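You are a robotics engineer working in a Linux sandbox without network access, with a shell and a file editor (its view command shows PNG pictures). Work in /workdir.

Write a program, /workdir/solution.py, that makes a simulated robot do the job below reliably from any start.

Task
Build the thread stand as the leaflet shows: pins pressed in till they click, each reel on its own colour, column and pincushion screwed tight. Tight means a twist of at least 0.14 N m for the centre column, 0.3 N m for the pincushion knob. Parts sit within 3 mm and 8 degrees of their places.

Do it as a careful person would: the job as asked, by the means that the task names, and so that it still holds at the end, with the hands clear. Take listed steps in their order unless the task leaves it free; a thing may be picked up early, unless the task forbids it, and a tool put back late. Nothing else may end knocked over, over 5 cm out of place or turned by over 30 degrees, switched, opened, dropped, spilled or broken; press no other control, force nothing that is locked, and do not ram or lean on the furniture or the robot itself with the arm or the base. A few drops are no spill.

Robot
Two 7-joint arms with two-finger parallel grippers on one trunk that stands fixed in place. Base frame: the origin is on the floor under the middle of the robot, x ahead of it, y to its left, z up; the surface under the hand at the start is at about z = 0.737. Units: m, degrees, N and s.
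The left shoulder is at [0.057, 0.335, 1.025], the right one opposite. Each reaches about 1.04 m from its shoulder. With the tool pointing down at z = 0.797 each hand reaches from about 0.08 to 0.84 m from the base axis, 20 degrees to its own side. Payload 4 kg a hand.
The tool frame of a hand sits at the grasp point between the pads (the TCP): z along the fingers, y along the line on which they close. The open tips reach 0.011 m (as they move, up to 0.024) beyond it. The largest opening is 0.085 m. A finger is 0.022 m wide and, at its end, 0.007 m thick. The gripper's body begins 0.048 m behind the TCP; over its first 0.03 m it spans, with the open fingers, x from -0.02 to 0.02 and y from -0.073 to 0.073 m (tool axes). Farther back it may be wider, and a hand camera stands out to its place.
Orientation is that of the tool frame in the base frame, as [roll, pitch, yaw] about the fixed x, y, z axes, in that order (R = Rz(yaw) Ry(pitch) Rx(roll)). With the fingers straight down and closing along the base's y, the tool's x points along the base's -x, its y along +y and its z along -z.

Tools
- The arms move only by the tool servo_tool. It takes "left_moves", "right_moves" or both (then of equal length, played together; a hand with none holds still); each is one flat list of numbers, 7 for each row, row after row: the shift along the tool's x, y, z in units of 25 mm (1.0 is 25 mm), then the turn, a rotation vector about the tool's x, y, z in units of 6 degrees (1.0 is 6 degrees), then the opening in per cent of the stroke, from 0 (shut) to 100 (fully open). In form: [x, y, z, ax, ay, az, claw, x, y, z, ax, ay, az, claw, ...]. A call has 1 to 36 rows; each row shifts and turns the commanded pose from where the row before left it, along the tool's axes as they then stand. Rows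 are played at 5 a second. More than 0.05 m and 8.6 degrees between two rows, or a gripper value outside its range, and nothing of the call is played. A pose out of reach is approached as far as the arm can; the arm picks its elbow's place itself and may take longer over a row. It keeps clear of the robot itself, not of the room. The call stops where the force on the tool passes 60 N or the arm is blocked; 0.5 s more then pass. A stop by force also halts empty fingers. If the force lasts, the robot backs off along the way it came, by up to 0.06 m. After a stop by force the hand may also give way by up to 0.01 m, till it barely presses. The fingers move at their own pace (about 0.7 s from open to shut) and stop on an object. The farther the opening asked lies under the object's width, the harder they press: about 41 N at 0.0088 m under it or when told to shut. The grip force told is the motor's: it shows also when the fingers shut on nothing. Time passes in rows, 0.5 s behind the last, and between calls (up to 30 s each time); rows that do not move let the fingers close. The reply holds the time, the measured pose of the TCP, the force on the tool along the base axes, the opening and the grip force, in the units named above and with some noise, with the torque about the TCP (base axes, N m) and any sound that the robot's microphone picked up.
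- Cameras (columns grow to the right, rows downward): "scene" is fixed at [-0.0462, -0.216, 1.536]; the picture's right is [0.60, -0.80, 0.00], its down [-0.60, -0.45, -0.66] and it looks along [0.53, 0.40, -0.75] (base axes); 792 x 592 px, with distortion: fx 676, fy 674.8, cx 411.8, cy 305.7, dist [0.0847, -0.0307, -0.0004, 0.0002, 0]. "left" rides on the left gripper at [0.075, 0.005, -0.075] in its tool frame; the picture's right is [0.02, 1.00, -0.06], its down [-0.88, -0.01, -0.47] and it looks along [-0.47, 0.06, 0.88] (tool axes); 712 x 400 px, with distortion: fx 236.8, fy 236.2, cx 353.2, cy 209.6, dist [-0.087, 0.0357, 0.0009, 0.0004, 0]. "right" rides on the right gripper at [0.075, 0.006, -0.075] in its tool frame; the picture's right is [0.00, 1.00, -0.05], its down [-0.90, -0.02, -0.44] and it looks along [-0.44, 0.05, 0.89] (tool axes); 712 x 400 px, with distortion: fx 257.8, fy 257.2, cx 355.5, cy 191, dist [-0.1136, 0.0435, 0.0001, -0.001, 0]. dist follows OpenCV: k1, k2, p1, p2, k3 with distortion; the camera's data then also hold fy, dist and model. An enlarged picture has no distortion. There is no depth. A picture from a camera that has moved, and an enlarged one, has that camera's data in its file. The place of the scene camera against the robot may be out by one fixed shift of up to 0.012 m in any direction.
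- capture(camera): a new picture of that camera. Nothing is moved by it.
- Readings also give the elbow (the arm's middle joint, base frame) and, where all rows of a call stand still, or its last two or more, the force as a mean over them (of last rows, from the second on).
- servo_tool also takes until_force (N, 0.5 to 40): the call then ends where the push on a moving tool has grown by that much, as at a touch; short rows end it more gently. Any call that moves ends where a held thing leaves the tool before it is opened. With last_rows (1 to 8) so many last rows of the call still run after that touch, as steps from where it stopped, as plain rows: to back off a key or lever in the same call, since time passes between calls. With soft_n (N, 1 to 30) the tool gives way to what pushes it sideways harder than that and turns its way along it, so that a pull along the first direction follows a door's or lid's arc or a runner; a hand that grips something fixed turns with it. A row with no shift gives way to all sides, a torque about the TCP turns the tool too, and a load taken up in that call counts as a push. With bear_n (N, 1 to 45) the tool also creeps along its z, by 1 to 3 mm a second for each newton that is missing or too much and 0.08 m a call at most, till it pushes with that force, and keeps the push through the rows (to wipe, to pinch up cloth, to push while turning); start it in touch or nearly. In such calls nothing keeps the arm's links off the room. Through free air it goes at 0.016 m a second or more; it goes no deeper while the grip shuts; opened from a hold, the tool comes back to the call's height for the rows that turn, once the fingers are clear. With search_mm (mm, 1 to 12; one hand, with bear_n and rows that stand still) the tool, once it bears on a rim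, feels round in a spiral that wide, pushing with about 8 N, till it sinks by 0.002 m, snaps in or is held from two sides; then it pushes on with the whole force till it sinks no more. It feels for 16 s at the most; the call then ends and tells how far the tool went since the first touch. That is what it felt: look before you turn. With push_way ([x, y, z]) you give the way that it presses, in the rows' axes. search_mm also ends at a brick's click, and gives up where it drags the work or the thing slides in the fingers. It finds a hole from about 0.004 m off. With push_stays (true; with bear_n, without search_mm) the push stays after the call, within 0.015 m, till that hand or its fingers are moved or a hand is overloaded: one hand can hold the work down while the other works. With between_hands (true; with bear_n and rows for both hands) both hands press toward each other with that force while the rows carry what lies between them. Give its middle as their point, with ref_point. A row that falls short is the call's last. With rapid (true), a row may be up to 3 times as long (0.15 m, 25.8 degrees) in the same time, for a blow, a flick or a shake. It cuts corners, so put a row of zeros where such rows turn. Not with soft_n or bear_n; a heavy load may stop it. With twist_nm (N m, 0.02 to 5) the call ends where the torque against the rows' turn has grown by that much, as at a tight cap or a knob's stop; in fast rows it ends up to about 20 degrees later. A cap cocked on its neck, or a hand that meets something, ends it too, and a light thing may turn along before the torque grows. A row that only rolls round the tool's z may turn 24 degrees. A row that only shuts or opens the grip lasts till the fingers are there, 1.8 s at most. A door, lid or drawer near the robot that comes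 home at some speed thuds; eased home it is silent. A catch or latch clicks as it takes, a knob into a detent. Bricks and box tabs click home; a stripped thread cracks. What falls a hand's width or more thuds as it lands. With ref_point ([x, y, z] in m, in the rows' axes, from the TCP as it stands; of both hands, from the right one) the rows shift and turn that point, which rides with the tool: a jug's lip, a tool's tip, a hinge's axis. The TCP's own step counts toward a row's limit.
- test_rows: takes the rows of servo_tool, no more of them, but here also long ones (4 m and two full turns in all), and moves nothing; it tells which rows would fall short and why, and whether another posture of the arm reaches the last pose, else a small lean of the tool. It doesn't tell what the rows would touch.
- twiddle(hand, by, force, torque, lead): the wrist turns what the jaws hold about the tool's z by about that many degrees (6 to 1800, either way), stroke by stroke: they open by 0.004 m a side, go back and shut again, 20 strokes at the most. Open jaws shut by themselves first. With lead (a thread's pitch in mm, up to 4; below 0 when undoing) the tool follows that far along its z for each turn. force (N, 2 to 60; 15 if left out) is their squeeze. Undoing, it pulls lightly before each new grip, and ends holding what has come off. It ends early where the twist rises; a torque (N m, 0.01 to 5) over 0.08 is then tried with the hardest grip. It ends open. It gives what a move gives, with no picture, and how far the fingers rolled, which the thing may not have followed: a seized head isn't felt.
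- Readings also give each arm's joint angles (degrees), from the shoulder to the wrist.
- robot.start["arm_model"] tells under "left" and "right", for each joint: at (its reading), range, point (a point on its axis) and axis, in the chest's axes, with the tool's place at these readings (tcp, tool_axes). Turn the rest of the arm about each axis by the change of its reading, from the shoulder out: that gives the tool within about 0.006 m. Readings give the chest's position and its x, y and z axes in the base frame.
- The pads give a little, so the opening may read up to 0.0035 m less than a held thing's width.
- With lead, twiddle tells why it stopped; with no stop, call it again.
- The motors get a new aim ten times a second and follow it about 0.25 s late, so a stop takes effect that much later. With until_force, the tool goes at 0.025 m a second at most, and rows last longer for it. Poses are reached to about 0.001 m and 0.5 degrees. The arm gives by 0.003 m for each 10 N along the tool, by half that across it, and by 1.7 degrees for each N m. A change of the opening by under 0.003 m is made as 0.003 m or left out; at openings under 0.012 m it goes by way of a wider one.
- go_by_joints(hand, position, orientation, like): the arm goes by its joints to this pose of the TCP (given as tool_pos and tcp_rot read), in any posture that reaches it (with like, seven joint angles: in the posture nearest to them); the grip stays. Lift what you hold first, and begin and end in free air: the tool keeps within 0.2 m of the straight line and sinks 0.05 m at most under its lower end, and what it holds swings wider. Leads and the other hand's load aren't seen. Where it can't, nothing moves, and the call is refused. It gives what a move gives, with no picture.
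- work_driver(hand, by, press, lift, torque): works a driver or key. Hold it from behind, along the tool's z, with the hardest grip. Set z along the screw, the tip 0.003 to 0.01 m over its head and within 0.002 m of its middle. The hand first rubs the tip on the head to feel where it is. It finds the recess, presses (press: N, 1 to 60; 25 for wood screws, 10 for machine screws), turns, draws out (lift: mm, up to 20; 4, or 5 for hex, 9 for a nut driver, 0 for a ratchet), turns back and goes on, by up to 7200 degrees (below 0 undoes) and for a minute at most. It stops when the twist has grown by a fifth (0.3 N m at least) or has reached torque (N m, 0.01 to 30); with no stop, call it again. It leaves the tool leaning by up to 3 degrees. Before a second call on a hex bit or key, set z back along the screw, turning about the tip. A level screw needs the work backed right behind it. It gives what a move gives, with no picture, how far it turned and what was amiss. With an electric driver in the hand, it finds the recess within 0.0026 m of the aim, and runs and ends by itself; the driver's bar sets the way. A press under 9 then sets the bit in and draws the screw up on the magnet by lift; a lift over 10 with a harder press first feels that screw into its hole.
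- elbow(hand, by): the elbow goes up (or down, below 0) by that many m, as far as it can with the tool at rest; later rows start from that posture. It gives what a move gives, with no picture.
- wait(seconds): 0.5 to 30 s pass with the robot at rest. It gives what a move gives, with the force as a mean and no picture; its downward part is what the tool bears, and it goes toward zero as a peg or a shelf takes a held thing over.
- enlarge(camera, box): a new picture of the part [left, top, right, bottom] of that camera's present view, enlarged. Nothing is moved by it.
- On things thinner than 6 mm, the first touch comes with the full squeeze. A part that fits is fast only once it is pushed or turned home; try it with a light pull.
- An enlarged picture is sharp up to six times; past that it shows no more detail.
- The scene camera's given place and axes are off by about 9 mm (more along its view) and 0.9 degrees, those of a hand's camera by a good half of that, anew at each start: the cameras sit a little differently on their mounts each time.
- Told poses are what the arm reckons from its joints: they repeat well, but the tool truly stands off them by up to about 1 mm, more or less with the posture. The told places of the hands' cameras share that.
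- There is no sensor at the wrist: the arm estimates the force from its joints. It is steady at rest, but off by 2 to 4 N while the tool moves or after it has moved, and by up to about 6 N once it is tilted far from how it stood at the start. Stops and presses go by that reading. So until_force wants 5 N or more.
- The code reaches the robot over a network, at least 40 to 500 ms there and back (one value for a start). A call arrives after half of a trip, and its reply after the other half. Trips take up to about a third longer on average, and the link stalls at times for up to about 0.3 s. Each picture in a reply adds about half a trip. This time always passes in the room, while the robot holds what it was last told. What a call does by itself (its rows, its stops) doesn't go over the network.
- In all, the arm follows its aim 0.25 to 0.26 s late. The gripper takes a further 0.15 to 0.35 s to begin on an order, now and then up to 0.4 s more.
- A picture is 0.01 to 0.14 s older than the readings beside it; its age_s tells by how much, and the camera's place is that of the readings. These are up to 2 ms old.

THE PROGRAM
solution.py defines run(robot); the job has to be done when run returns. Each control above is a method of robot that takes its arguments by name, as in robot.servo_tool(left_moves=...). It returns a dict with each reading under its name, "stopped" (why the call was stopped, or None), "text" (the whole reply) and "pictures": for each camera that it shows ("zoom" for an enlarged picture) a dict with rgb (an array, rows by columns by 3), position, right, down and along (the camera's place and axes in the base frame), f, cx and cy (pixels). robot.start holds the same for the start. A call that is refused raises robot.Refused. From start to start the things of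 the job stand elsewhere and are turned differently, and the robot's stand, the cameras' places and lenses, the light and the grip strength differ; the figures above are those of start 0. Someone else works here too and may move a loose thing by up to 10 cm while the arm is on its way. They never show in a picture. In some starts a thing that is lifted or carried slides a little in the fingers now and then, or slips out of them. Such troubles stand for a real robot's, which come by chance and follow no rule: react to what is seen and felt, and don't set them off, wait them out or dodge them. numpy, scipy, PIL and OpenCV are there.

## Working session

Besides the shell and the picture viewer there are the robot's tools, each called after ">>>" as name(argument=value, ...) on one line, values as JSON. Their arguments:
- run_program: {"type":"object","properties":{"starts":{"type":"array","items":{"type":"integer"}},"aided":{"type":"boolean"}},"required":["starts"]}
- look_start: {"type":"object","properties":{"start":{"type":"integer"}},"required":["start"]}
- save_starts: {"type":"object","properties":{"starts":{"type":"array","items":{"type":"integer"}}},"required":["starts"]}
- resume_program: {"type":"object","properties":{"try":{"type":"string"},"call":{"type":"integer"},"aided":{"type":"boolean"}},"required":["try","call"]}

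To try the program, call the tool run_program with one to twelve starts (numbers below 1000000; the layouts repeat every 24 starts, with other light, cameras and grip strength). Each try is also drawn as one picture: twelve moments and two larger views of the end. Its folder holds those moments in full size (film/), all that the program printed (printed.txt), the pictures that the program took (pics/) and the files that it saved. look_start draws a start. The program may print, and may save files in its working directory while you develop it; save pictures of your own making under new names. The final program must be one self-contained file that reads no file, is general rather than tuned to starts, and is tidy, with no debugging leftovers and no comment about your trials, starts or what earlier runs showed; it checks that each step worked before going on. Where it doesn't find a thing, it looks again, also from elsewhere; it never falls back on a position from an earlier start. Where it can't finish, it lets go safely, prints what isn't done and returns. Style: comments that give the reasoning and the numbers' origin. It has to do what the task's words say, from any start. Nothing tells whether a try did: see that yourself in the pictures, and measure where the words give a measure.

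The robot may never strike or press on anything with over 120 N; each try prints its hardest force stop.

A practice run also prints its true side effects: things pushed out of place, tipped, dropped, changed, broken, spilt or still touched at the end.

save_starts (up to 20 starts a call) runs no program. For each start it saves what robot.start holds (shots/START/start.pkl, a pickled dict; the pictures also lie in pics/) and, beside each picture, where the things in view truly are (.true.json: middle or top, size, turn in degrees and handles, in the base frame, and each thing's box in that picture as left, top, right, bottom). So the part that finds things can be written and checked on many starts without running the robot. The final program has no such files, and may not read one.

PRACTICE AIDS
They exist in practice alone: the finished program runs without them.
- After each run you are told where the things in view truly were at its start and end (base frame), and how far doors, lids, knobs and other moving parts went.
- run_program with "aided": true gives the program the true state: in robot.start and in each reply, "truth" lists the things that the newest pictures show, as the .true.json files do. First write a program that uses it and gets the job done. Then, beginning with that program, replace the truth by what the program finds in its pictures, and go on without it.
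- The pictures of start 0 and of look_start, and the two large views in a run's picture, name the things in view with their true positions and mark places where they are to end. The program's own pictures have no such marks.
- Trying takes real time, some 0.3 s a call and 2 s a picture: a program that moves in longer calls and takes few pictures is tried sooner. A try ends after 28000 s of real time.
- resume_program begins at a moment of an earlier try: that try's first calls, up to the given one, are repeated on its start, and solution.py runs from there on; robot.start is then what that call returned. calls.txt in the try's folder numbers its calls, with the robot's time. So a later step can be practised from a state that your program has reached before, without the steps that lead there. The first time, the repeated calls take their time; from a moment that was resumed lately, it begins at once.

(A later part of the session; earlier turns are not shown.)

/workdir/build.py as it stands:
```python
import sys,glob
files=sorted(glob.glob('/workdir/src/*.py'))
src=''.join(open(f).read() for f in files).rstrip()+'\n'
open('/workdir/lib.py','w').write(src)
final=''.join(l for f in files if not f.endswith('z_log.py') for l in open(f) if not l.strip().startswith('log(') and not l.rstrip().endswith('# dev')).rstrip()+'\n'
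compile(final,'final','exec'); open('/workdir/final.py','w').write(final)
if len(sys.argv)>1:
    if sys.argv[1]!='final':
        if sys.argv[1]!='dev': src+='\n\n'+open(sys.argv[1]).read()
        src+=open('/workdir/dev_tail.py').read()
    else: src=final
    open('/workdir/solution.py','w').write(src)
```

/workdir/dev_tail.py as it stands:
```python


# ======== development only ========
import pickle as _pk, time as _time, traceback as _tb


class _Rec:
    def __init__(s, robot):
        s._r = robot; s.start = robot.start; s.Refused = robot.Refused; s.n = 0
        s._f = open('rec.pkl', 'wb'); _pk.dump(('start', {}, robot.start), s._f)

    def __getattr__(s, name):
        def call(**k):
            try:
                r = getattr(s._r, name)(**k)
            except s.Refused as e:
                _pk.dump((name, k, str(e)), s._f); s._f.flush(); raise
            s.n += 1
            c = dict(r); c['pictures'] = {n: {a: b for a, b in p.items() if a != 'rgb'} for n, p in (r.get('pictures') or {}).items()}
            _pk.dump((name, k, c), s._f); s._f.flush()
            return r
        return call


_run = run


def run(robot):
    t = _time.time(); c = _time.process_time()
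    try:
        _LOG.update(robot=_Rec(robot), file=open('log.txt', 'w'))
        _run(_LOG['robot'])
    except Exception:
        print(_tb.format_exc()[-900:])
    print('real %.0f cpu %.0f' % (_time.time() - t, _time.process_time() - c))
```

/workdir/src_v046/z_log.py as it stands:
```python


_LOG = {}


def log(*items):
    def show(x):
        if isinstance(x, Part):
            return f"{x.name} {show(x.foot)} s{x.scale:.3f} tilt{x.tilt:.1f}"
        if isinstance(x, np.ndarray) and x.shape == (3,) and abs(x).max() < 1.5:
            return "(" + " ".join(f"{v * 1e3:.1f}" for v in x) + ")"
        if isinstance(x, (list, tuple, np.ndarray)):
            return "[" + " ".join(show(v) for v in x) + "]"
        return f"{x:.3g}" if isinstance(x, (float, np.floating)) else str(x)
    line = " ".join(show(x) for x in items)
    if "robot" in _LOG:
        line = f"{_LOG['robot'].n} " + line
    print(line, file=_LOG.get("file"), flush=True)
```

```bash
cd /workdir && python3 build.py final && cmp final.py solution.py && sed -n 1,470p solution.py
```

```text
"""Builds the thread stand: column, pins, reels, bobbin tier, bobbins, pincushion.

The hand cameras are first calibrated on the marks that their views of the table
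have in common. Every part is then found by fitting the outline of its model to
the pictures, looked at again from close by before it is taken, and measured once
more in the fingers, from the same pose as its seat. Heights, forces and sounds
tell whether it went home, and a last look confirms it. After any mishap the whole
bench is looked over anew, and the part is taken up again wherever it now lies.

Lengths are in metres and angles in degrees unless a name says otherwise.
"""
import itertools
from collections import Counter, namedtuple
from contextlib import suppress

import cv2
import numpy as np
from scipy import ndimage
from scipy.optimize import least_squares, linear_sum_assignment
from scipy.spatial import KDTree
from scipy.spatial.transform import Rotation

MM = 0.001
UP = np.array([0.0, 0.0, 1.0])


class Failure(Exception):
    """A step did not work; the message says why."""


def unit(v):
    return v / np.maximum(np.linalg.norm(v, axis=-1, keepdims=True), 1e-12)


def heading(angle):
    """The level unit vector at that bearing."""
    a = np.radians(angle)
    return np.stack([np.cos(a), np.sin(a), 0 * a], -1)


def spokes(count):
    return heading(np.linspace(0, 360, int(count), endpoint=False))


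def square(reach):
    """Level shifts by up to `reach` each way, a mm apart."""
    ticks = np.arange(-reach, reach + MM / 2, MM)
    return np.array(list(itertools.product(ticks, ticks, [0])))


def bearing(v):
    return np.degrees(np.arctan2(v[1], v[0]))


def wrap(angle, period=360.0):
    return (angle + period / 2) % period - period / 2


def apart(a, b):
    """The level distance between two points."""
    return float(np.hypot(a[0] - b[0], a[1] - b[1]))


def at_height(p, z):
    return np.array([p[0], p[1], z])


def tool_axes(yaw, pitch=0.0, lean=0.0):
    """Fingers down, camera side toward `yaw`; a positive pitch raises the camera side."""
    return Rotation.from_euler("ZXY", [yaw, lean, -pitch], degrees=True).as_matrix() * [1, -1, -1]


# ---------------------------------------------------------------- the hand's bulk

WIDEST = 0.085      # the largest opening
PITCHES = (-42, 68)     # as far as the wrist bends and the camera clears the table


def bends_to(pitch, more=0):
    """Whether the hand can take that pitch, or one within `more` of it."""
    return PITCHES[0] - more < pitch < PITCHES[1] + more


def tip_reach(gap):
    """How far the tips reach past the TCP. They swing on 57.5 mm links: 11 mm open, 24 shut."""
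    return np.sqrt(0.0575 ** 2 - (gap / 2 - 0.0057) ** 2) - 0.033


def finger_boxes(gap):
    """Pad, finger and links of both sides, each as (low, high) corners in the tool frame.

    The sizes here and below are the gripper's stated ones, with a margin where none is stated.
    """
    side, tip = gap / 2 / MM, tip_reach(gap) / MM
    one = np.array([[(-11, side, tip - 38), (11, side + 8, tip)],
                    [(-14, side + 6, tip - 45), (14, side + 14, tip - 10)],
                    [(-20, side, -50), (20, side + 33, tip - 37)]]) * MM
    return np.concatenate([one, np.sort(one * [1, -1, 1], axis=1)])


BODY_BOXES = np.array([[(-20, -73, -78), (20, 73, -48)],        # knuckles
                       [(-38, -73, -140), (38, 73, -70)],       # palm
                       [(40, -30, -130), (108, 30, -60)],       # camera
                       [(-75, -50, -190), (75, 50, -140)],      # flange
                       [(-55, -55, -360), (55, 55, -190)]]) * MM  # wrist


def corners(boxes):
    return np.array([list(itertools.product(*box.T)) for box in boxes])


def box_distance(points, boxes):
    """The least distance from any point to any box; below 0 inside."""
    least = np.inf
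    for low, high in boxes:
        out = np.maximum(low - points, points - high)
        gaps = np.linalg.norm(np.maximum(out, 0), axis=1) + np.minimum(out.max(1), 0)
        least = min(least, gaps.min(initial=np.inf))
    return least


# ---------------------------------------------------------------- the arms

class Arm:
    """One arm with its camera. Rows are relative, so the commanded pose is tracked as `aim`."""

    def __init__(self, robot, side):
        self.robot, self.side = robot, side
        self.outward = 1 if side == "left" else -1
        self.heard = ""
        self.read(robot.start)
        model = robot.start["arm_model"][side]
        joints = np.array(model["point"])
        self.shoulder = joints[1] + robot.start["chest position"]
        self.upper, self.fore, self.hand = np.linalg.norm(
            np.diff([joints[1], joints[3], joints[5], model["tcp"]], axis=0), axis=1)
        self.roll_sense = np.sign(model["axis"][6][2])
        self.aim, self.aim_axes, self.opening = self.position, self.axes, WIDEST
        self.lens = robot.start["pictures"][side]
        self.mount = (self.lens["position"] - self.position) @ self.axes
        self.mount_axes = self.axes.T @ camera_axes(self.lens)
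        self.mount_error = np.zeros(6)
        self.gripped = self.load = None     # the part in the tool's frame: as it was taken, and as it is now

    def read(self, reply):
        def reading(name):
            return np.array(reply[f"{self.side}_{name}"], float)

        self.position, self.torque, self.elbow = map(reading, ("tool_pos", "torque", "elbow"))
        self.axes = Rotation.from_euler("xyz", reading("tcp_rot"), degrees=True).as_matrix()
        self.gap, self.joints = float(reading("finger_gap")), reading("joint angles")
        self.stopped = reply["stopped"] or ""
        self.heard += str(reply.get("heard") or "")

    def call(self, tool, **arguments):
        try:
            reply = getattr(self.robot, tool)(**arguments)
        except self.robot.Refused as refusal:
            self.follow(1.0)
            raise Failure(f"{tool} was refused: {refusal}") from None
        self.read(reply)
        return reply

    @property
    def held(self):
        return self.load.carried(0, np.eye(3), self.position, self.axes)

    def hold(self, part):
        self.load = part.carried(self.position, self.axes, 0, np.eye(3))

    @property
    def holds_by_ends(self):
        return abs(self.load.axis[1]) > 0.7

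    @property
    def upright_pitch(self):
        """The pitch at which the held part stands upright."""
        return np.degrees(np.arctan2(self.load.axis[0], -self.load.axis[2]))

    @property
    def can_stand_load(self):
        return not self.holds_by_ends and bends_to(self.upright_pitch, 3)

    def carry_pose(self, foot, yaw):
        """The TCP, yaw and pitch at which the held part stands upright with its foot there."""
        return foot - tool_axes(yaw, self.upright_pitch) @ self.load.foot, yaw, self.upright_pitch

    def resting_pose(self, spot, yaw):
        """The pose at which the held part stands on the spot, or lies on it if the wrist does not bend so far."""
        pitch = self.upright_pitch
        if not self.can_stand_load:
            pitch = 0.0 if self.holds_by_ends else np.clip(pitch - 90 * np.sign(pitch), *PITCHES)
        axes = tool_axes(yaw, pitch)
        # A slanted finger may reach below a short part, which then has a few mm to fall.
        hand = corners(np.array([*finger_boxes(self.gap), *BODY_BOXES])) @ axes[2]
        height = max(0.3 * MM - (self.load.skin @ axes[2]).min(), 1.5 * MM - hand.min())
        return at_height(spot - axes @ self.load.middle, spot[2] + height), yaw, pitch

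    def reaches(self, position, yaw, pitch=0.0):
        """Whether the pose lies well within the joints' ranges, with the elbow up."""
        axes = tool_axes(yaw, pitch)
        to_wrist = position - self.hand * axes[:, 2] - self.shoulder
        span = np.linalg.norm(to_wrist)
        if not 0.257 < span < self.upper + self.fore - 0.025:   # the elbow folds to 0.245 m
            return False
        hinge = unit(np.cross(UP, to_wrist))
        at_wrist = np.arccos((span ** 2 + self.fore ** 2 - self.upper ** 2) / (2 * span * self.fore))
        forearm = Rotation.from_rotvec(hinge * at_wrist).apply(to_wrist / span) @ axes
        return forearm[2] > np.cos(np.radians(105)) and abs(bearing(forearm)) < 162     # of 117 and 175 degrees

    def unwound(self, yaw, position, roll=0.0):
        """That yaw among its equals at which the last joint stands nearest to `roll`."""
        middle = bearing(position - self.shoulder) + self.roll_sense * roll
        return middle + wrap(yaw - middle)

    def attitude(self):
        """Yaw, pitch and sideways lean of the aim."""
        yaw, lean, pitch = Rotation.from_matrix(self.aim_axes * [1, -1, -1]).as_euler("ZXY", degrees=True)
        return np.array([self.unwound(yaw, self.aim, self.joints[6]), -pitch, lean])

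    def play(self, poses, **options):
        """Sends the poses as rows, at the present opening. True if nothing stopped them."""
        for first in range(0, len(poses), 36):      # a call takes 36 rows, in units of 25 mm and 6 degrees
            rows = []
            for position, axes in poses[first:first + 36]:
                turn = Rotation.from_matrix(self.aim_axes.T @ axes).as_rotvec(degrees=True)
                rows += [*((position - self.aim) @ self.aim_axes / 0.025), *(turn / 6), 100 * self.opening / WIDEST]
                self.aim, self.aim_axes = position, axes
            self.call("servo_tool", **{f"{self.side}_moves": [float(x) for x in rows]}, **options)
            if self.stopped:
                self.follow(1.0)
                break
        if self.load and (self.gap < self.load.width / 3 or "left the tool" in self.stopped):
            name, self.load = self.load.name, None
            raise Failure(f"the {name} slipped out of the fingers")
        return not self.stopped

    def follow(self, share):
        """Draws the aim toward the measured pose; the next move then makes up the difference."""
        turn = Rotation.from_matrix(self.aim_axes.T @ self.axes).as_rotvec()
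        self.aim = self.aim + share * (self.position - self.aim)
        self.aim_axes = self.aim_axes @ Rotation.from_rotvec(share * turn).as_matrix()

    def go(self, position, yaw=None, pitch=None, stride=0.04, **options):
        """Moves in a straight line, by `stride` a row at most. True if nothing stopped it."""
        start, before = self.aim, self.attitude()
        after = np.array([before[0] if yaw is None else self.unwound(yaw, position),
                          before[1] if pitch is None else pitch, 0.0])
        rows = max(np.linalg.norm(position - start) / stride, np.linalg.norm(after - before) / 8.3)     # 8.6 allowed
        # Half steps at both ends spare a held part the jerk; the last row stands still.
        steps = np.r_[0.5, np.ones(int(rows)), 0.5, 0.0]
        poses = [(start + t * (position - start), tool_axes(*(before + t * (after - before))))
                 for t in np.cumsum(steps) / steps.sum()]
        if not self.play(poses, **options):
            return False
        # Moves land with a steady bias of some tenths of a mm and as much scatter: average it.
        self.follow(0.5 if np.linalg.norm(self.position - self.aim) < 1.5 * MM else 1.0)
        return True

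    def move(self, position, yaw=None, pitch=None, stride=0.04):
        """A move through free air."""
        if not self.go(position, yaw, pitch, stride):
            raise Failure(self.stopped)

    def swing(self, position, yaw, pitch):
        """A long move. As the wrist rolls the elbow drifts aside, toward the wall perhaps, so it is raised often."""
        start, before = self.aim, self.attitude()[:2]
        turn = [self.unwound(yaw, position), pitch] - before
        legs = 1 + int(abs(turn[0]) / 70 + apart(start, position) / 0.6)
        for t in np.arange(1, legs + 1) / legs:
            self.move(start + t * (position - start), *(before + t * turn))
            aside = unit(np.cross(UP, self.position - self.hand * self.axes[:, 2] - self.shoulder))
            if abs((self.elbow - self.shoulder) @ aside) > 0.045:
                with suppress(Failure):     # it may be as high as the robot's own mast allows
                    self.call("elbow", hand=self.side, by=0.2)

    def press(self, point, force):
        """Bears straight down over the point with nearly that force, and eases off again."""
        # The arm yields, the more the farther it reaches, and a third as much outward as upward.
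        reach = at_height(point - self.shoulder, 0)
        give = force * (0.3 + reach @ reach) * MM * (UP + unit(reach) / 3)
        end = at_height(point, self.position[2]) - give
        # A side load jams a pin in its hole; somewhere on a small circle there is none.
        path = [*np.linspace(end + give, end, 10), *(end + 0.002 * spokes(8)), end]
        self.play([(position, self.aim_axes) for position in path])
        self.go(at_height(point, self.position[2]), stride=0.008)

    def untangle(self):
        """Close by the shoulder, joints 1 and 3 wind up against each other; this unwinds them."""
        if max(abs(self.joints[[0, 2, 4]])) > 95:
            self.move(self.aim + 0.1 * UP)     # go_by_joints may sink by 0.05 m
            roll = self.roll_sense * (self.attitude()[0] - bearing(self.aim - self.shoulder))
            self.call("go_by_joints", hand=self.side, position=self.position.tolist(),
                      orientation=Rotation.from_matrix(self.axes).as_euler("xyz", degrees=True).tolist(),
                      like=[0, 25, 0, 90, 0, 65, float(roll)])      # no twist, elbow up, fingers down
            self.follow(1.0)

    def open_to(self, gap):
        self.opening = float(np.clip(gap, 0, WIDEST))
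        self.play([(self.aim, self.aim_axes)] * 2)

    def look(self, point, radius):
        """An enlarged picture that shows `radius` round the point, as far as the camera sees it."""
        lens = self.lens
        ray = ((point - self.position) @ self.axes - self.mount) @ self.mount_axes
        flat = ray[:2] / ray[2]
        distortion = np.polyval([*lens["dist"][1::-1], 1], min(flat @ flat, 2.0))
        middle = [lens["cx"], lens["cy"]] + lens["f"] * flat * distortion
        size = np.array(lens["rgb"].shape[1::-1])
        half = size * np.clip(lens["f"] * radius / ray[2] / size[1], 1 / 12, 1 / 2)     # sharp up to six times
        middle = np.clip(middle, half, size - half)
        box = [int(round(x)) for x in (*(middle - half), *(middle + half))]
        return View(self, self.robot.enlarge(camera=self.side, box=box)["pictures"]["zoom"])


# ---------------------------------------------------------------- pictures

def camera_axes(picture):
    return Rotation.from_matrix(np.stack([picture[k] for k in ("right", "down", "along")], 1)).as_matrix()


def sample(image, pixels):
    """The image at these (column, row) places, a 2-D array of them; 0 outside."""
    return cv2.remap(image, np.ascontiguousarray(pixels, np.float32), None, cv2.INTER_LINEAR)


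def table_grid(z, step):
    """Points at height z over all that the arms can reach of the table."""
    x, y = np.meshgrid(np.arange(0.1, 0.92, step), np.arange(-0.8, 0.9, step), indexing="ij")
    return np.stack([x, y, np.full_like(x, z)], -1)


class View:
    """An enlarged picture of a hand's camera, which is a plain pinhole picture.

    Two dozen of them are in use at once, so their images are kept as integers to spare memory.
    """

    def __init__(self, arm, picture):
        self.arm, self.tcp, self.tool, self.gap = arm, arm.position, arm.axes, arm.gap
        self.rgb = np.ascontiguousarray(picture["rgb"], np.uint8)
        self.smooth = cv2.GaussianBlur(256 * np.uint16(self.rgb), (0, 0), 0.8)
        self.f = picture["f"]
        self.centre = np.array([picture["cx"], picture["cy"]]) - 0.5    # counted from pixel middles
        self.told_eye, self.told_axes = np.array(picture["position"]), camera_axes(picture)
        self.correct()

    def pose(self, error):
        """The camera's place and axes if its mount is off by `error` (mm and degrees)."""
        return (self.told_eye + self.told_axes @ error[:3] * MM,
                self.told_axes @ Rotation.from_rotvec(error[3:], degrees=True).as_matrix())

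    def correct(self):
        """Takes on the arm's calibration and marks the pixels that the fingers leave free."""
        self.eye, self.axes = self.pose(self.arm.mount_error)
        self.fields = {}
        self.free = np.pad(np.ones(np.subtract(self.rgb.shape[:2], 8), np.uint8), 4)
        for box in corners(finger_boxes(self.gap)):
            hull = cv2.convexHull(self.project(self.tcp + box @ self.tool.T).astype(np.int32))
            cv2.fillConvexPoly(self.free, hull, 0)

    def project(self, points):
        rays = (points - self.eye) @ self.axes
        return rays[..., :2] / np.maximum(rays[..., 2:], 1e-3) * self.f + self.centre

    def project_shifted(self, points, shifts):
        """As `project`, for each point after each shift. The searches spend most of their time here."""
        lens = self.axes @ [[self.f, 0, 0], [0, self.f, 0], [*self.centre, 1]]
        u, v, depth = map(np.add.outer, np.float32(shifts @ lens).T, np.float32((points - self.eye) @ lens).T)
        np.maximum(depth, 1e-3, out=depth)
        return u / depth, v / depth

    def shows(self, points):
        return sample(self.free, self.project(points)[None])[0] > 0

    def colours(self, points):
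        return sample(self.smooth, self.project(points)) / np.float32(256)

    def pixel_size(self, point):
        return float((point - self.eye) @ self.axes[:, 2] / self.f)

    def plan(self, grid):
        """The picture laid out on a grid of points, and which of them it shows."""
        pixels = np.array([np.float32(self.project(row)) for row in grid])
        return sample(self.rgb, pixels), sample(self.free, pixels)

    def edge_field(self, width):
        """Which way the edges run, as cosine and sine of twice their angle, and where it is free.

        An edge counts by how it stands out from its surroundings: the faint one of a grey
        bobbin on the grey mat counts in full, the table's grain hardly. The range from -1 to 1
        is kept as 0 to 254.
        """
        if width not in self.fields:
            image = cv2.GaussianBlur(np.float32(self.rgb), (0, 0), 0.7 * width) * width
            dx, dy = cv2.Sobel(image, -1, 1, 0) / 8, cv2.Sobel(image, -1, 0, 1) / 8
            xx, yy, xy = (cv2.GaussianBlur(p.sum(2), (0, 0), width) for p in (dx * dx, dy * dy, dx * dy))
            grain = cv2.medianBlur(np.uint8(np.minimum(8 * np.sqrt(xx + yy), 255)), 51) / 8
            whole = np.float32(xx + yy + 3 + 2 * grain ** 2)
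            self.fields[width] = np.dstack([np.uint8(127.5 + 127 * part / whole) * self.free
                                            for part in (yy - xx, -2 * xy, 0)])
        return self.fields[width]

    def edge_offsets(self, points, across, reach):
        """How far `across` from each point the likeliest edge lies, and whether there is one."""
        if len(points) == 0:
            return np.zeros(0), np.zeros(0, bool)
        pitch = self.pixel_size(points.mean(0)) / 2
        ticks = pitch * np.arange(-int(reach / pitch) - 2, int(reach / pitch) + 3)
        lines = self.colours(points[:, None] + across[:, None] * ticks[:, None])
        slope = np.linalg.norm(lines[:, 2:] - lines[:, :-2], axis=2)
        before, peak, after, ticks = slope[:, :-2], slope[:, 1:-1], slope[:, 2:], ticks[2:-2]
        merit = peak * ((peak > before) & (peak >= after)) * np.exp(-(ticks / reach) ** 2)
        best = np.arange(len(points)), merit.argmax(1)
        summit = 0.5 * (before - after)[best] / np.minimum((before - 2 * peak + after)[best], -1e-6)
        return ticks[best[1]] + summit * pitch, (merit[best] > 2) & self.shows(points)


def common_marks(views, z):
    """Marks (wood grain, holes, corners) found in two views: both views' numbers and rays."""
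    grid = table_grid(z, MM)
    plans = []
    for view in views:
        # Laid out on the table, all views show a mark the same way up and the same size.
        rgb, shown = view.plan(grid)
        grey = cv2.cvtColor(rgb, cv2.COLOR_RGB2GRAY).astype(np.float32)
        grey -= cv2.GaussianBlur(grey, (0, 0), 15)
        grey /= np.sqrt(cv2.GaussianBlur(grey ** 2, (0, 0), 15)) + 4
        # Seen at a slant of over 50 degrees, a mark is too blurred.
        shown &= np.array([np.linalg.norm(row - view.eye, axis=1) < 1.6 * (view.eye[2] - z) for row in grid])
        plans.append((np.uint8(np.clip(128 + 50 * grey, 0, 255)), cv2.erode(shown, np.ones((41, 41)))))
    pairs, rays = [], []
    for i, j in itertools.combinations(range(len(views)), 2):
        (first, first_shown), (second, second_shown) = plans[i], plans[j]
        here = cv2.goodFeaturesToTrack(first, 60, 0.02, 10, mask=first_shown & second_shown, blockSize=7)
        if here is None:
            continue
        there, found, _ = cv2.calcOpticalFlowPyrLK(first, second, here, None, winSize=(15, 15), maxLevel=2)
        back = cv2.calcOpticalFlowPyrLK(second, first, there, None, winSize=(15, 15), maxLevel=2)[0]
        # A true match leads back to where it began, and looks alike at both ends.
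        sure = (found[:, 0] > 0) & (np.linalg.norm(back - here, axis=2)[:, 0] < 0.3)
        for a, b in zip(here[sure, 0], there[sure, 0]):
            patches = cv2.getRectSubPix(first, (15, 15), a), cv2.getRectSubPix(second, (15, 15), b)
            if cv2.matchTemplate(*patches, cv2.TM_CCOEFF_NORMED)[0, 0] > 0.88:
                pairs.append((i, j))
                rays.append([unit(grid[0, 0] + np.r_[cell[::-1], 0] * MM - view.eye) @ view.axes
                             for view, cell in ((views[i], a), (views[j], b))])
    return np.array(pairs), np.array(rays)


def calibrate(arm, views, z):
    """Finds the error of the camera's mount: with the right one, the two rays to a mark meet."""
    pairs, rays = common_marks(views, z)
    if len(pairs) < 40:
        raise Failure(f"the {arm.side} camera sees too little to be calibrated")

    def misses(error):
        eyes, axes = (np.array(x)[pairs] for x in zip(*(view.pose(error) for view in views)))
        a, b = np.einsum("nkij,nkj->kni", axes, rays)
        return ((eyes[:, 1] - eyes[:, 0]) * unit(np.cross(a, b))).sum(1) / MM

    error = arm.mount_error
    for slack in (8.0, 3.0, 1.0, 0.3):      # mm: from the mount's likely error down to half a pixel
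        error = least_squares(misses, error, loss="cauchy", f_scale=slack).x
    if np.median(abs(misses(error))) > 1.0:
        raise Failure(f"the {arm.side} camera's pictures do not agree with each other")
    arm.mount_error = error
    for view in views:
        view.correct()
```

```bash
cd /workdir && sed -n 471,820p solution.py
```

```text
# ---------------------------------------------------------------- the parts and their outlines

COLOURS = ("red", "orange", "yellow", "green", "blue", "purple")    # the rings, anticlockwise
HOLES = 64 * heading(60 * np.arange(6))[:, :2]      # mm from the base's middle, the red ring's first
PEGS = 37 * heading(72 * np.arange(5))[:, :2]       # mm from the tier's middle
CHANCE = 0.1        # support that an outline may find where there is nothing


class Shape:
    """A kind of part, in mm as measured from close pictures. A set differs by one common scale.

    drums: cylinders (radius, bottom, top[, x, y]); marks: circles (radius, height[, x, y]);
    dome: a flattened ball (radius, bottom, top);
    period: the turn after which it looks the same, if its turn shows at all;
    tips, waist: over its foot, where the finger tips end and where the pads bear;
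    mouth: how far over its seat it first meets the hole, pin or stud;
    rest: how far over its seat it stops at most, once it has found the way on;
    sure: the support from which an outline is taken for this part.
    """

    def __init__(self, name, drums, marks=(), dome=None, period=0, reversible=False,
                 tips=0, waist=0, mouth=0, rest=3, sure=0.4):
        self.name, self.period, self.sure, self.reversible = name, period, sure, reversible
        self.tips, self.waist, self.mouth, self.rest = tips * MM, waist * MM, mouth * MM, rest * MM
        self.drums = np.array([(*drum, 0, 0)[:5] for drum in drums]) * MM
        self.marks = np.array([(*mark, 0, 0)[:4] for mark in marks]).reshape(-1, 4) * MM
        self.radius, self.height = self.drums[:, 0].max(), max([*self.drums[:, 2], *self.marks[:, 1]])
        # Rows of `rims`: a point, the way outward there, and -1 on a bottom rim, 1 on a top rim.
        circles = [(r, z, x, y, end) for r, *ends, x, y in self.drums for z, end in zip(ends, (-1, 1))]
        self.rims = np.array([[*([x, y, z] + r * out), *out, end]
                              for r, z, x, y, end in circles + [(*mark, 0) for mark in self.marks]
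                              for out in spokes(np.sqrt(r / MM) * 7)])
        skin = [np.zeros(3)]
        for r, bottom, top, x, y in self.drums:
            skin += [[x, y, z] + r * spokes(6 + r / MM) for z in [*np.arange(top, bottom, -0.007), bottom]]
            skin += [[x, y, top] + inner * spokes(6 + inner / MM) for inner in np.arange(0, r, 0.008)]
        self.dome = None
        if dome:
            r, bottom, top = np.array(dome) * MM
            self.dome = UP * (top + bottom) / 2, np.array([r, r, (top - bottom) / 2])
            skin += [self.dome[0] + self.dome[1] * unit(spokes(20) + slope * UP) for slope in (0, 0.5, 1.2, 4)]
        self.skin = np.vstack(skin)


DISC = Shape("disc", [(90, 3, 20.8)])       # the base, as long as its turn is not known
BASE = Shape("base", [(90, 3, 20.8), (3.7, 24, 35.2)],
             [(r, 24, *hole) for hole in HOLES for r in (10.86, 21)], period=60)
COLUMN = Shape("column", [(12.8, 0.9, 13), (12.6, 22, 70), (12.8, 78.8, 84.7), (3.6, 85, 122.7)],
               tips=60, waist=64, mouth=12, rest=7.5, sure=0.42)
PIN = Shape("pin", [(3.0, 1.1, 61)], [(1.95, 0), (1.95, 62)],
            tips=35, waist=45, mouth=12, rest=9, sure=0.3, reversible=True)
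REEL = Shape("reel", [(15, 0.5, 2.5), (14.3, 2.7, 41), (15, 41, 43.5)], [(3.7, 0), (3.7, 44)],
             tips=20, waist=31, mouth=50, sure=0.55, reversible=True)
TIER = Shape("tier", [(49.8, 1, 7.6), (16.9, 8, 27.8), *[(2.5, 8, 22, *peg) for peg in PEGS]], [(4.55, 27.9)],
             period=72, tips=15, waist=22, mouth=39, sure=0.35)
BOBBIN = Shape("bobbin", [(10.45, 0.4, 0.8), (9.8, 0.8, 10.5), (10.3, 10.9, 11.3)], [(3.17, 0), (3.17, 11.35)],
               tips=2.2, waist=8, mouth=14.5, sure=0.42, reversible=True)
CUSHION = Shape("pincushion", [(21.9, 0.8, 13.3), (13, 17, 33)], [(4.3, 0), (21.2, 14.3), (6.3, 38.9)],
                dome=(22.3, 9, 39.1), tips=4, waist=12, mouth=9.7, rest=9, sure=0.5)


def peg_under(bobbin, tier):
    """The number of the peg that the bobbin is on."""
    return round(bearing(tier.local(bobbin.foot)) / TIER.period) % len(PEGS)


def laden(tier, bobbins):
    """The tier and its bobbins as one part: they show its turn far better than its thin pegs."""
    drums = [BOBBIN.drums / MM + [0, 8, 8, *PEGS[peg_under(bobbin, tier)]] for bobbin in bobbins]
    shape = Shape("tier", np.vstack([TIER.drums / MM, *drums]), period=TIER.period, sure=TIER.sure)
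    return Part(shape, tier.foot, tier.scale, tier.axes)


class Part:
    """A shape at a place: `foot` is the middle of its underside, axes[:, 2] its axis."""

    def __init__(self, shape, foot, scale, axes=np.eye(3), colour=None):
        self.shape, self.foot, self.scale, self.axes = shape, np.array(foot, float), scale, axes
        self.colour, self.name = colour, f"{colour or ''} {shape.name}".strip()
        self.radius, self.height = shape.radius * scale, shape.height * scale
        self.axis, self.turn = axes[:, 2], bearing(axes[:, 0])
        self.middle = self.foot + self.axis * self.height / 2
        self.tilt = np.degrees(np.arccos(np.clip(self.axis[2], -1, 1)))
        # Less is asked of a fallen part, but more of a fallen pin, which any straight edge resembles a little.
        self.sure = shape.sure if self.tilt < 30 else max(0.85 * shape.sure, 0.36)

    @property
    def width(self):
        """Its width where the pads bear."""
        return 2 * self.scale * max(r for r, _, top, *_ in self.shape.drums if top > self.shape.waist)

    @property
    def skin(self):
        return self.place(self.shape.skin)

    def place(self, local):
        return self.foot + self.scale * np.asarray(local) @ self.axes.T

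    def local(self, points):
        return (points - self.foot) @ self.axes / self.scale

    def moved(self, shift=0.0, turn=(0, 0, 0), grow=0.0):
        """The part shifted, and turned about its foot by a rotation vector in radians."""
        axes = Rotation.from_rotvec(turn).as_matrix() @ self.axes
        return Part(self.shape, self.foot + shift, self.scale * (1 + grow), axes, self.colour)

    def carried(self, origin, axes, new_origin, new_axes):
        """The part after riding along with a frame."""
        turn = new_axes @ np.linalg.inv(axes)       # with the transpose, rounding errors would triple each time
        return Part(self.shape, new_origin + turn @ (self.foot - origin), self.scale, turn @ self.axes, self.colour)

    def reversed(self):
        """The same body, with its other end taken for the foot."""
        return Part(self.shape, 2 * self.middle - self.foot, self.scale, self.axes * [1, -1, -1], self.colour)

    def matches(self, other):
        """Whether the two are the same shape in much the same pose."""
        return (self.shape is other.shape and apart(self.middle, other.middle) < 0.004
                and abs(self.axis @ other.axis) > 0.98)

    def overlaps(self, other):
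        """Whether the other part's core runs through this one."""
        core = self.local(other.place(np.outer([0.3, 0.5, 0.7], UP) * other.shape.height))[:, None]
        drums = self.shape.drums
        beside = np.linalg.norm(core[..., :2] - drums[:, 3:], axis=-1) - drums[:, 0]
        beyond = np.maximum(drums[:, 1] - core[..., 2], core[..., 2] - drums[:, 2])
        return ((beside < 0.7 * other.radius) & (beyond < 0.5 * min(other.radius, other.height / 2))).any()

    def hides(self, points, eye):
        """Which of the points lie behind this part, seen from the eye."""
        drums = self.shape.drums
        start = self.local(points)[:, None]
        way = self.local(eye) - start + 1e-9
        aside = start[..., :2] - drums[:, 3:]
        ends = np.sort([(drums[:, k] - start[..., 2]) / way[..., 2] for k in (1, 2)], axis=0)
        nearest = -(aside * way[..., :2]).sum(-1) / (way[..., :2] ** 2).sum(-1)
        nearest = np.clip(nearest, np.maximum(ends[0], 0), ends[1])
        passes = np.linalg.norm(aside + nearest[..., None] * way[..., :2], axis=-1)
        hidden = ((ends[1] > 1e-3) & (passes < drums[:, 0] - 0.1 * MM)).any(1)
        if self.shape.dome:
            centre, radii = self.shape.dome
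            start, way = (start[:, 0] - centre) / radii, unit(way[:, 0] / radii)
            hidden |= np.linalg.norm(start - way * np.minimum((start * way).sum(1), 0)[:, None], axis=1) < 0.99
        return hidden

    def outline(self, eye, others=()):
        """Points on the edges that the eye sees, and the edges' directions there."""
        rims, seen_from = self.shape.rims, self.local(eye)
        # A rim is outline where only one of the two faces that meet in it is turned to the eye.
        sight = seen_from - rims[:, :3]
        rims = rims[(sight * rims[:, 3:6]).sum(1) * sight[:, 2] * rims[:, 6] <= 0]
        points, ways = [rims[:, :3]], [rims[:, [4, 3, 5]] * [-1, 1, 0]]
        for r, bottom, top, x, y in self.shape.drums:
            away = apart(seen_from, (x, y))
            if away > r:
                # A flank gets the more points, the less it is foreshortened.
                count = int((top - bottom) / 0.0025 * away / np.linalg.norm(seen_from - top * UP))
                heights = np.linspace(bottom, top, count + 2)[1:-1, None] * UP
                for side in (-1, 1):
                    out = heading(bearing(seen_from[:2] - (x, y)) + side * np.degrees(np.arccos(r / away)))
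                    points.append([x, y, 0] + r * out + heights)
                    ways.append(np.tile(UP, (count, 1)))
        if self.shape.dome:     # stretched to a unit ball, it shows a circle
            centre, radii = self.shape.dome
            sight = (seen_from - centre) / radii
            ring = Rotation.align_vectors([sight], [UP])[0].apply(spokes(32))
            points.append(centre + radii * (sight / (sight @ sight) + ring * np.sqrt(abs(1 - 1 / (sight @ sight)))))
            ways.append(unit(radii * np.cross(sight, ring)))
        points, ways = self.place(np.vstack(points)), np.vstack(ways) @ self.axes.T
        seen = ~np.any([part.hides(points, eye) for part in (self, *others)], axis=0)
        return points[seen], ways[seen]


def support(part, views, shifts=np.zeros((1, 3)), blur=MM, others=()):
    """How well the views show the part's outline after each of the shifts: 0 by chance, 1 at best."""
    total, weight = np.zeros((2, len(shifts)))
    for view in views:
        points, ways = part.outline(view.eye, others)
        if len(points) == 0:
            continue
        along = view.project(points + 1e-4 * ways) - view.project(points)
        angle = 2 * np.arctan2(along[:, 1], along[:, 0])
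        field = view.edge_field(max(1, round(blur / view.pixel_size(part.middle))))
        found = cv2.remap(field, *view.project_shifted(points, shifts), cv2.INTER_LINEAR).reshape(len(shifts), -1)
        found = found * np.float32(1 / 127 / len(points))
        cos, sin = np.cos(angle), np.sin(angle)
        total += found @ np.float32([cos, sin, -cos - sin]).T.ravel()       # the third takes the offset out
        weight += found @ np.float32(np.tile(UP, len(points)))
    return total / np.maximum(weight, min(2.5, 0.4 * len(views)))


def run_ons(part):
    """Shifts at which support counts against a fallen part: a board's edge may look like it, but runs on."""
    if not 30 < part.tilt < 150:
        return []
    along, across = part.axis, unit(np.cross(part.axis, UP))
    if part.height < 2 * part.radius:
        along, across = across, along
    length = max(part.height, 2 * part.radius)
    return [way * length * along + side * MM * across for way in (-1, 1) for side in (-0.7, 0, 0.7)]


def score(part, views, others=()):
    """The support for a fitted part. Much blur would wash a pin's faint edges out."""
    shifts = np.array([np.zeros(3), *run_ons(part)])
    here, *beyond = support(part, views, shifts, min(0.5 * MM, part.radius / 12), others)
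    return here - max([CHANCE, *beyond]) + CHANCE


def nudge(part, views, shifts, others=()):
    """The part after that shift which gives it the most support."""
    return part.moved(shifts[support(part, views, shifts, min(MM, part.radius / 6), others).argmax()])


def fit(part, views, reach, free, others=(), frame=np.eye(3)):
    """The part moved so that its outline lies on the views' edges, which are within `reach`.

    `free` tells how far it may well be off: by three shifts (mm) and three turns (degrees)
    in the axes of `frame`, and in size (per cent).
    """
    spread = np.array(free) * ([MM] * 3 + [np.pi / 180] * 3 + [0.01])
    state, fitted = np.zeros(7), part
    for window in reach * np.array([1, 1, 0.7, 0.5, 0.35, 0.25, 0.15, 0, 0]):
        rows, misses, noises = [], [], []
        for view in views:
            points, ways = fitted.outline(view.eye, others)
            across = unit(np.cross(ways, points - view.eye))
            near = max(window, 2.5 * view.pixel_size(fitted.middle), 0.6 * MM)
            miss, found = view.edge_offsets(points, across, near)
            lever = points - fitted.foot
            rows.append(np.c_[across @ frame, np.cross(lever, across) @ frame, (lever * across).sum(1)][found])
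            misses.append(miss[found])
            noises.append(np.full(found.sum(), near / 4))
        rows, misses, noises = np.vstack(rows) * spread, np.hstack(misses), np.hstack(noises)
        step = np.zeros(7)
        for _ in range(4):      # least squares with Cauchy weights against stray edges
            weights = 1 / (noises ** 2 + (misses - rows @ step) ** 2)
            step = np.linalg.solve(rows.T * weights @ rows + np.eye(7), rows.T * weights @ misses - state)
        state += step
        change = state * spread
        fitted = part.moved(frame @ change[:3], frame @ change[3:6], change[6])
    return fitted


def scan(poses, views, grid, least):
    """Tries each pose, given over the origin, at each point of the grid. Returns the hits, best first."""
    tile, step = 20, apart(grid[0, 0], grid[0, 1])
    scores = np.zeros((len(poses), *grid.shape[:2]), np.float32)
    for i, j in itertools.product(*(range(0, n, tile) for n in grid.shape[:2])):
        # Within a tile the part is seen from much the same side, so one outline serves.
        cells = grid[i:i + tile, j:j + tile]
        centre = cells.mean((0, 1))
        near = nearest_views(views, centre + poses[0].middle)
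        for k, pose in enumerate(poses):
            found = support(pose.moved(centre), near, cells.reshape(-1, 3) - centre, step / 2.5)
            scores[k, i:i + tile, j:j + tile] = found.reshape(cells.shape[:2])
    to_cells = np.array([grid[1, 0] - grid[0, 0], grid[0, 1] - grid[0, 0]])[:, :2] / step ** 2
    for pose, found in zip(poses, scores):
        beyond = [ndimage.shift(found, to_cells @ shift[:2], order=1) for shift in run_ons(pose)]
        found -= np.max(beyond, axis=0, initial=CHANCE) - CHANCE
    best = scores.max(0)
    peaks = np.argwhere((best == ndimage.maximum_filter(best, 5)) & (best > least))
    peaks = sorted(peaks, key=lambda peak: -best[tuple(peak)])
    return [poses[scores[:, i, j].argmax()].moved(grid[i, j]) for i, j in peaks]


def nearest_views(views, point):
    """The eight nearest views, as far as possible of those that show the point or its surroundings."""
    around = point + 0.02 * spokes(4)
    return sorted(views, key=lambda view: (not view.shows(around).any(), np.linalg.norm(view.eye - point)))[:8]


def settle(part, views, reach, free, others=(), frame=np.eye(3)):
    """Fits a roughly placed part, its turn included. Returns it with its score."""
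    part = fit(part, views, reach, free, others, frame)
    if part.shape.period:
        half = part.shape.period // 2
        turns = [part.moved(turn=part.axis * np.radians(angle)) for angle in range(-half, half, 3)]
        part = max(turns, key=lambda turned: support(turned, views, others=others)[0])
        part = fit(part, views, reach, free, others, frame)
    return part, score(part, views, others)


# ---------------------------------------------------------------- the mat

def warmth(rgb):
    """Red over blue as a logarithm: near 0 on the grey mat, over 0.5 on wood, in light or shade."""
    rgb = np.float32(rgb) + 4
    return np.log(rgb[..., 0] / rgb[..., 2])


class Mat:
    """The grey mat on its board: the frame of the work place, and what is fixed on it."""

    STEP = 0.003        # of the plan in which it is sought
    THICK = 0.009       # with its board
    MARGIN = 0.010      # bare board round the grey

    def __init__(self, views, z):
        grid = table_grid(z, self.STEP)
        # The robot stands at its work, so the strip before it is mostly mat, and tells how warm grey looks.
        ahead = (abs(grid[..., 0] - 0.47) < 0.1) & (abs(grid[..., 1] - 0.08) < 0.3)
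        greys, seen = 0, 0
        for arm in {view.arm for view in views}:    # each camera has its own colour cast
            plans = [view.plan(grid) for view in views if view.arm is arm]
            warm = np.array([cv2.blur(warmth(rgb), (3, 3)) for rgb, _ in plans])
            shown = np.array([mask > 0 for _, mask in plans])
            greys = greys + (shown & (warm < np.percentile(warm[shown & ahead], 20) + 0.27)).sum(0)  # halfway to wood
            seen = seen + shown.sum(0)
        # Opening cuts the bridges that grey parts on the edge make to the room's floor.
        wide = cv2.morphologyEx(np.uint8(greys > seen / 2), cv2.MORPH_OPEN, np.ones((11, 11), np.uint8))
        patches = cv2.connectedComponents(wide, connectivity=4)[1]
        sizes = np.bincount(patches[ahead & (wide > 0)], minlength=2)
        if sizes.max() * self.STEP ** 2 < 0.015:
            raise Failure("the mat is not to be seen")
        contours = cv2.findContours(np.uint8(patches == sizes.argmax()), cv2.RETR_EXTERNAL, cv2.CHAIN_APPROX_NONE)[0]
        border = grid[contours[0][:, 0, 1], contours[0][:, 0, 0]]
        middle, size, turn = cv2.minAreaRect(np.float32(border[:, :2]))

        def misfit(rectangle):
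            self.middle, self.half, self.turn = at_height(rectangle, z), rectangle[2:4], rectangle[4]
            self.axes = Rotation.from_euler("z", self.turn, degrees=True).as_matrix()
            return self.outside(border) + self.STEP / 2

        misfit(least_squares(misfit, [*middle, *np.sort(size) / 2, wrap(turn, 90)], loss="cauchy", f_scale=0.003).x)
        # What hides the mat from every side stands on it.
        self.covered = grid[(self.outside(grid) < -0.006) & (seen >= 2) & (greys == 0)]

    def point(self, back, left, up=0.0):
        return self.middle + np.stack(np.broadcast_arrays(back, left, up), -1) @ self.axes.T

    def outside(self, points):
        """How far the points lie outside the grey."""
        return (abs(((points - self.middle) @ self.axes)[..., :2]) - self.half).max(-1)

    def ground(self, step):
        """A grid of points on the mat and on the table round it, short of the leaflet."""
        deep, long = self.half
        backs = np.arange(-deep - 0.06, deep + 0.03, step)
        grid = self.point(backs[:, None], np.arange(-long - 0.17, long + 0.17, step))
        grid[self.outside(grid) > self.MARGIN + 0.003, 2] -= self.THICK
        return grid

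    def surroundings(self):
        """Points to keep away from: the leaflet, which leans back behind the mat, and the wall on the left."""
        deep, long = self.half
        up = np.arange(0, 0.6, 0.025)[:, None]
        leaflet = self.point(deep + 0.03 + 0.35 * up[:13], np.arange(-0.38, 0.38, 0.025), up[:13])
        wall = self.point(np.arange(-0.4, 0.5, 0.025), long + 0.18, up)
```

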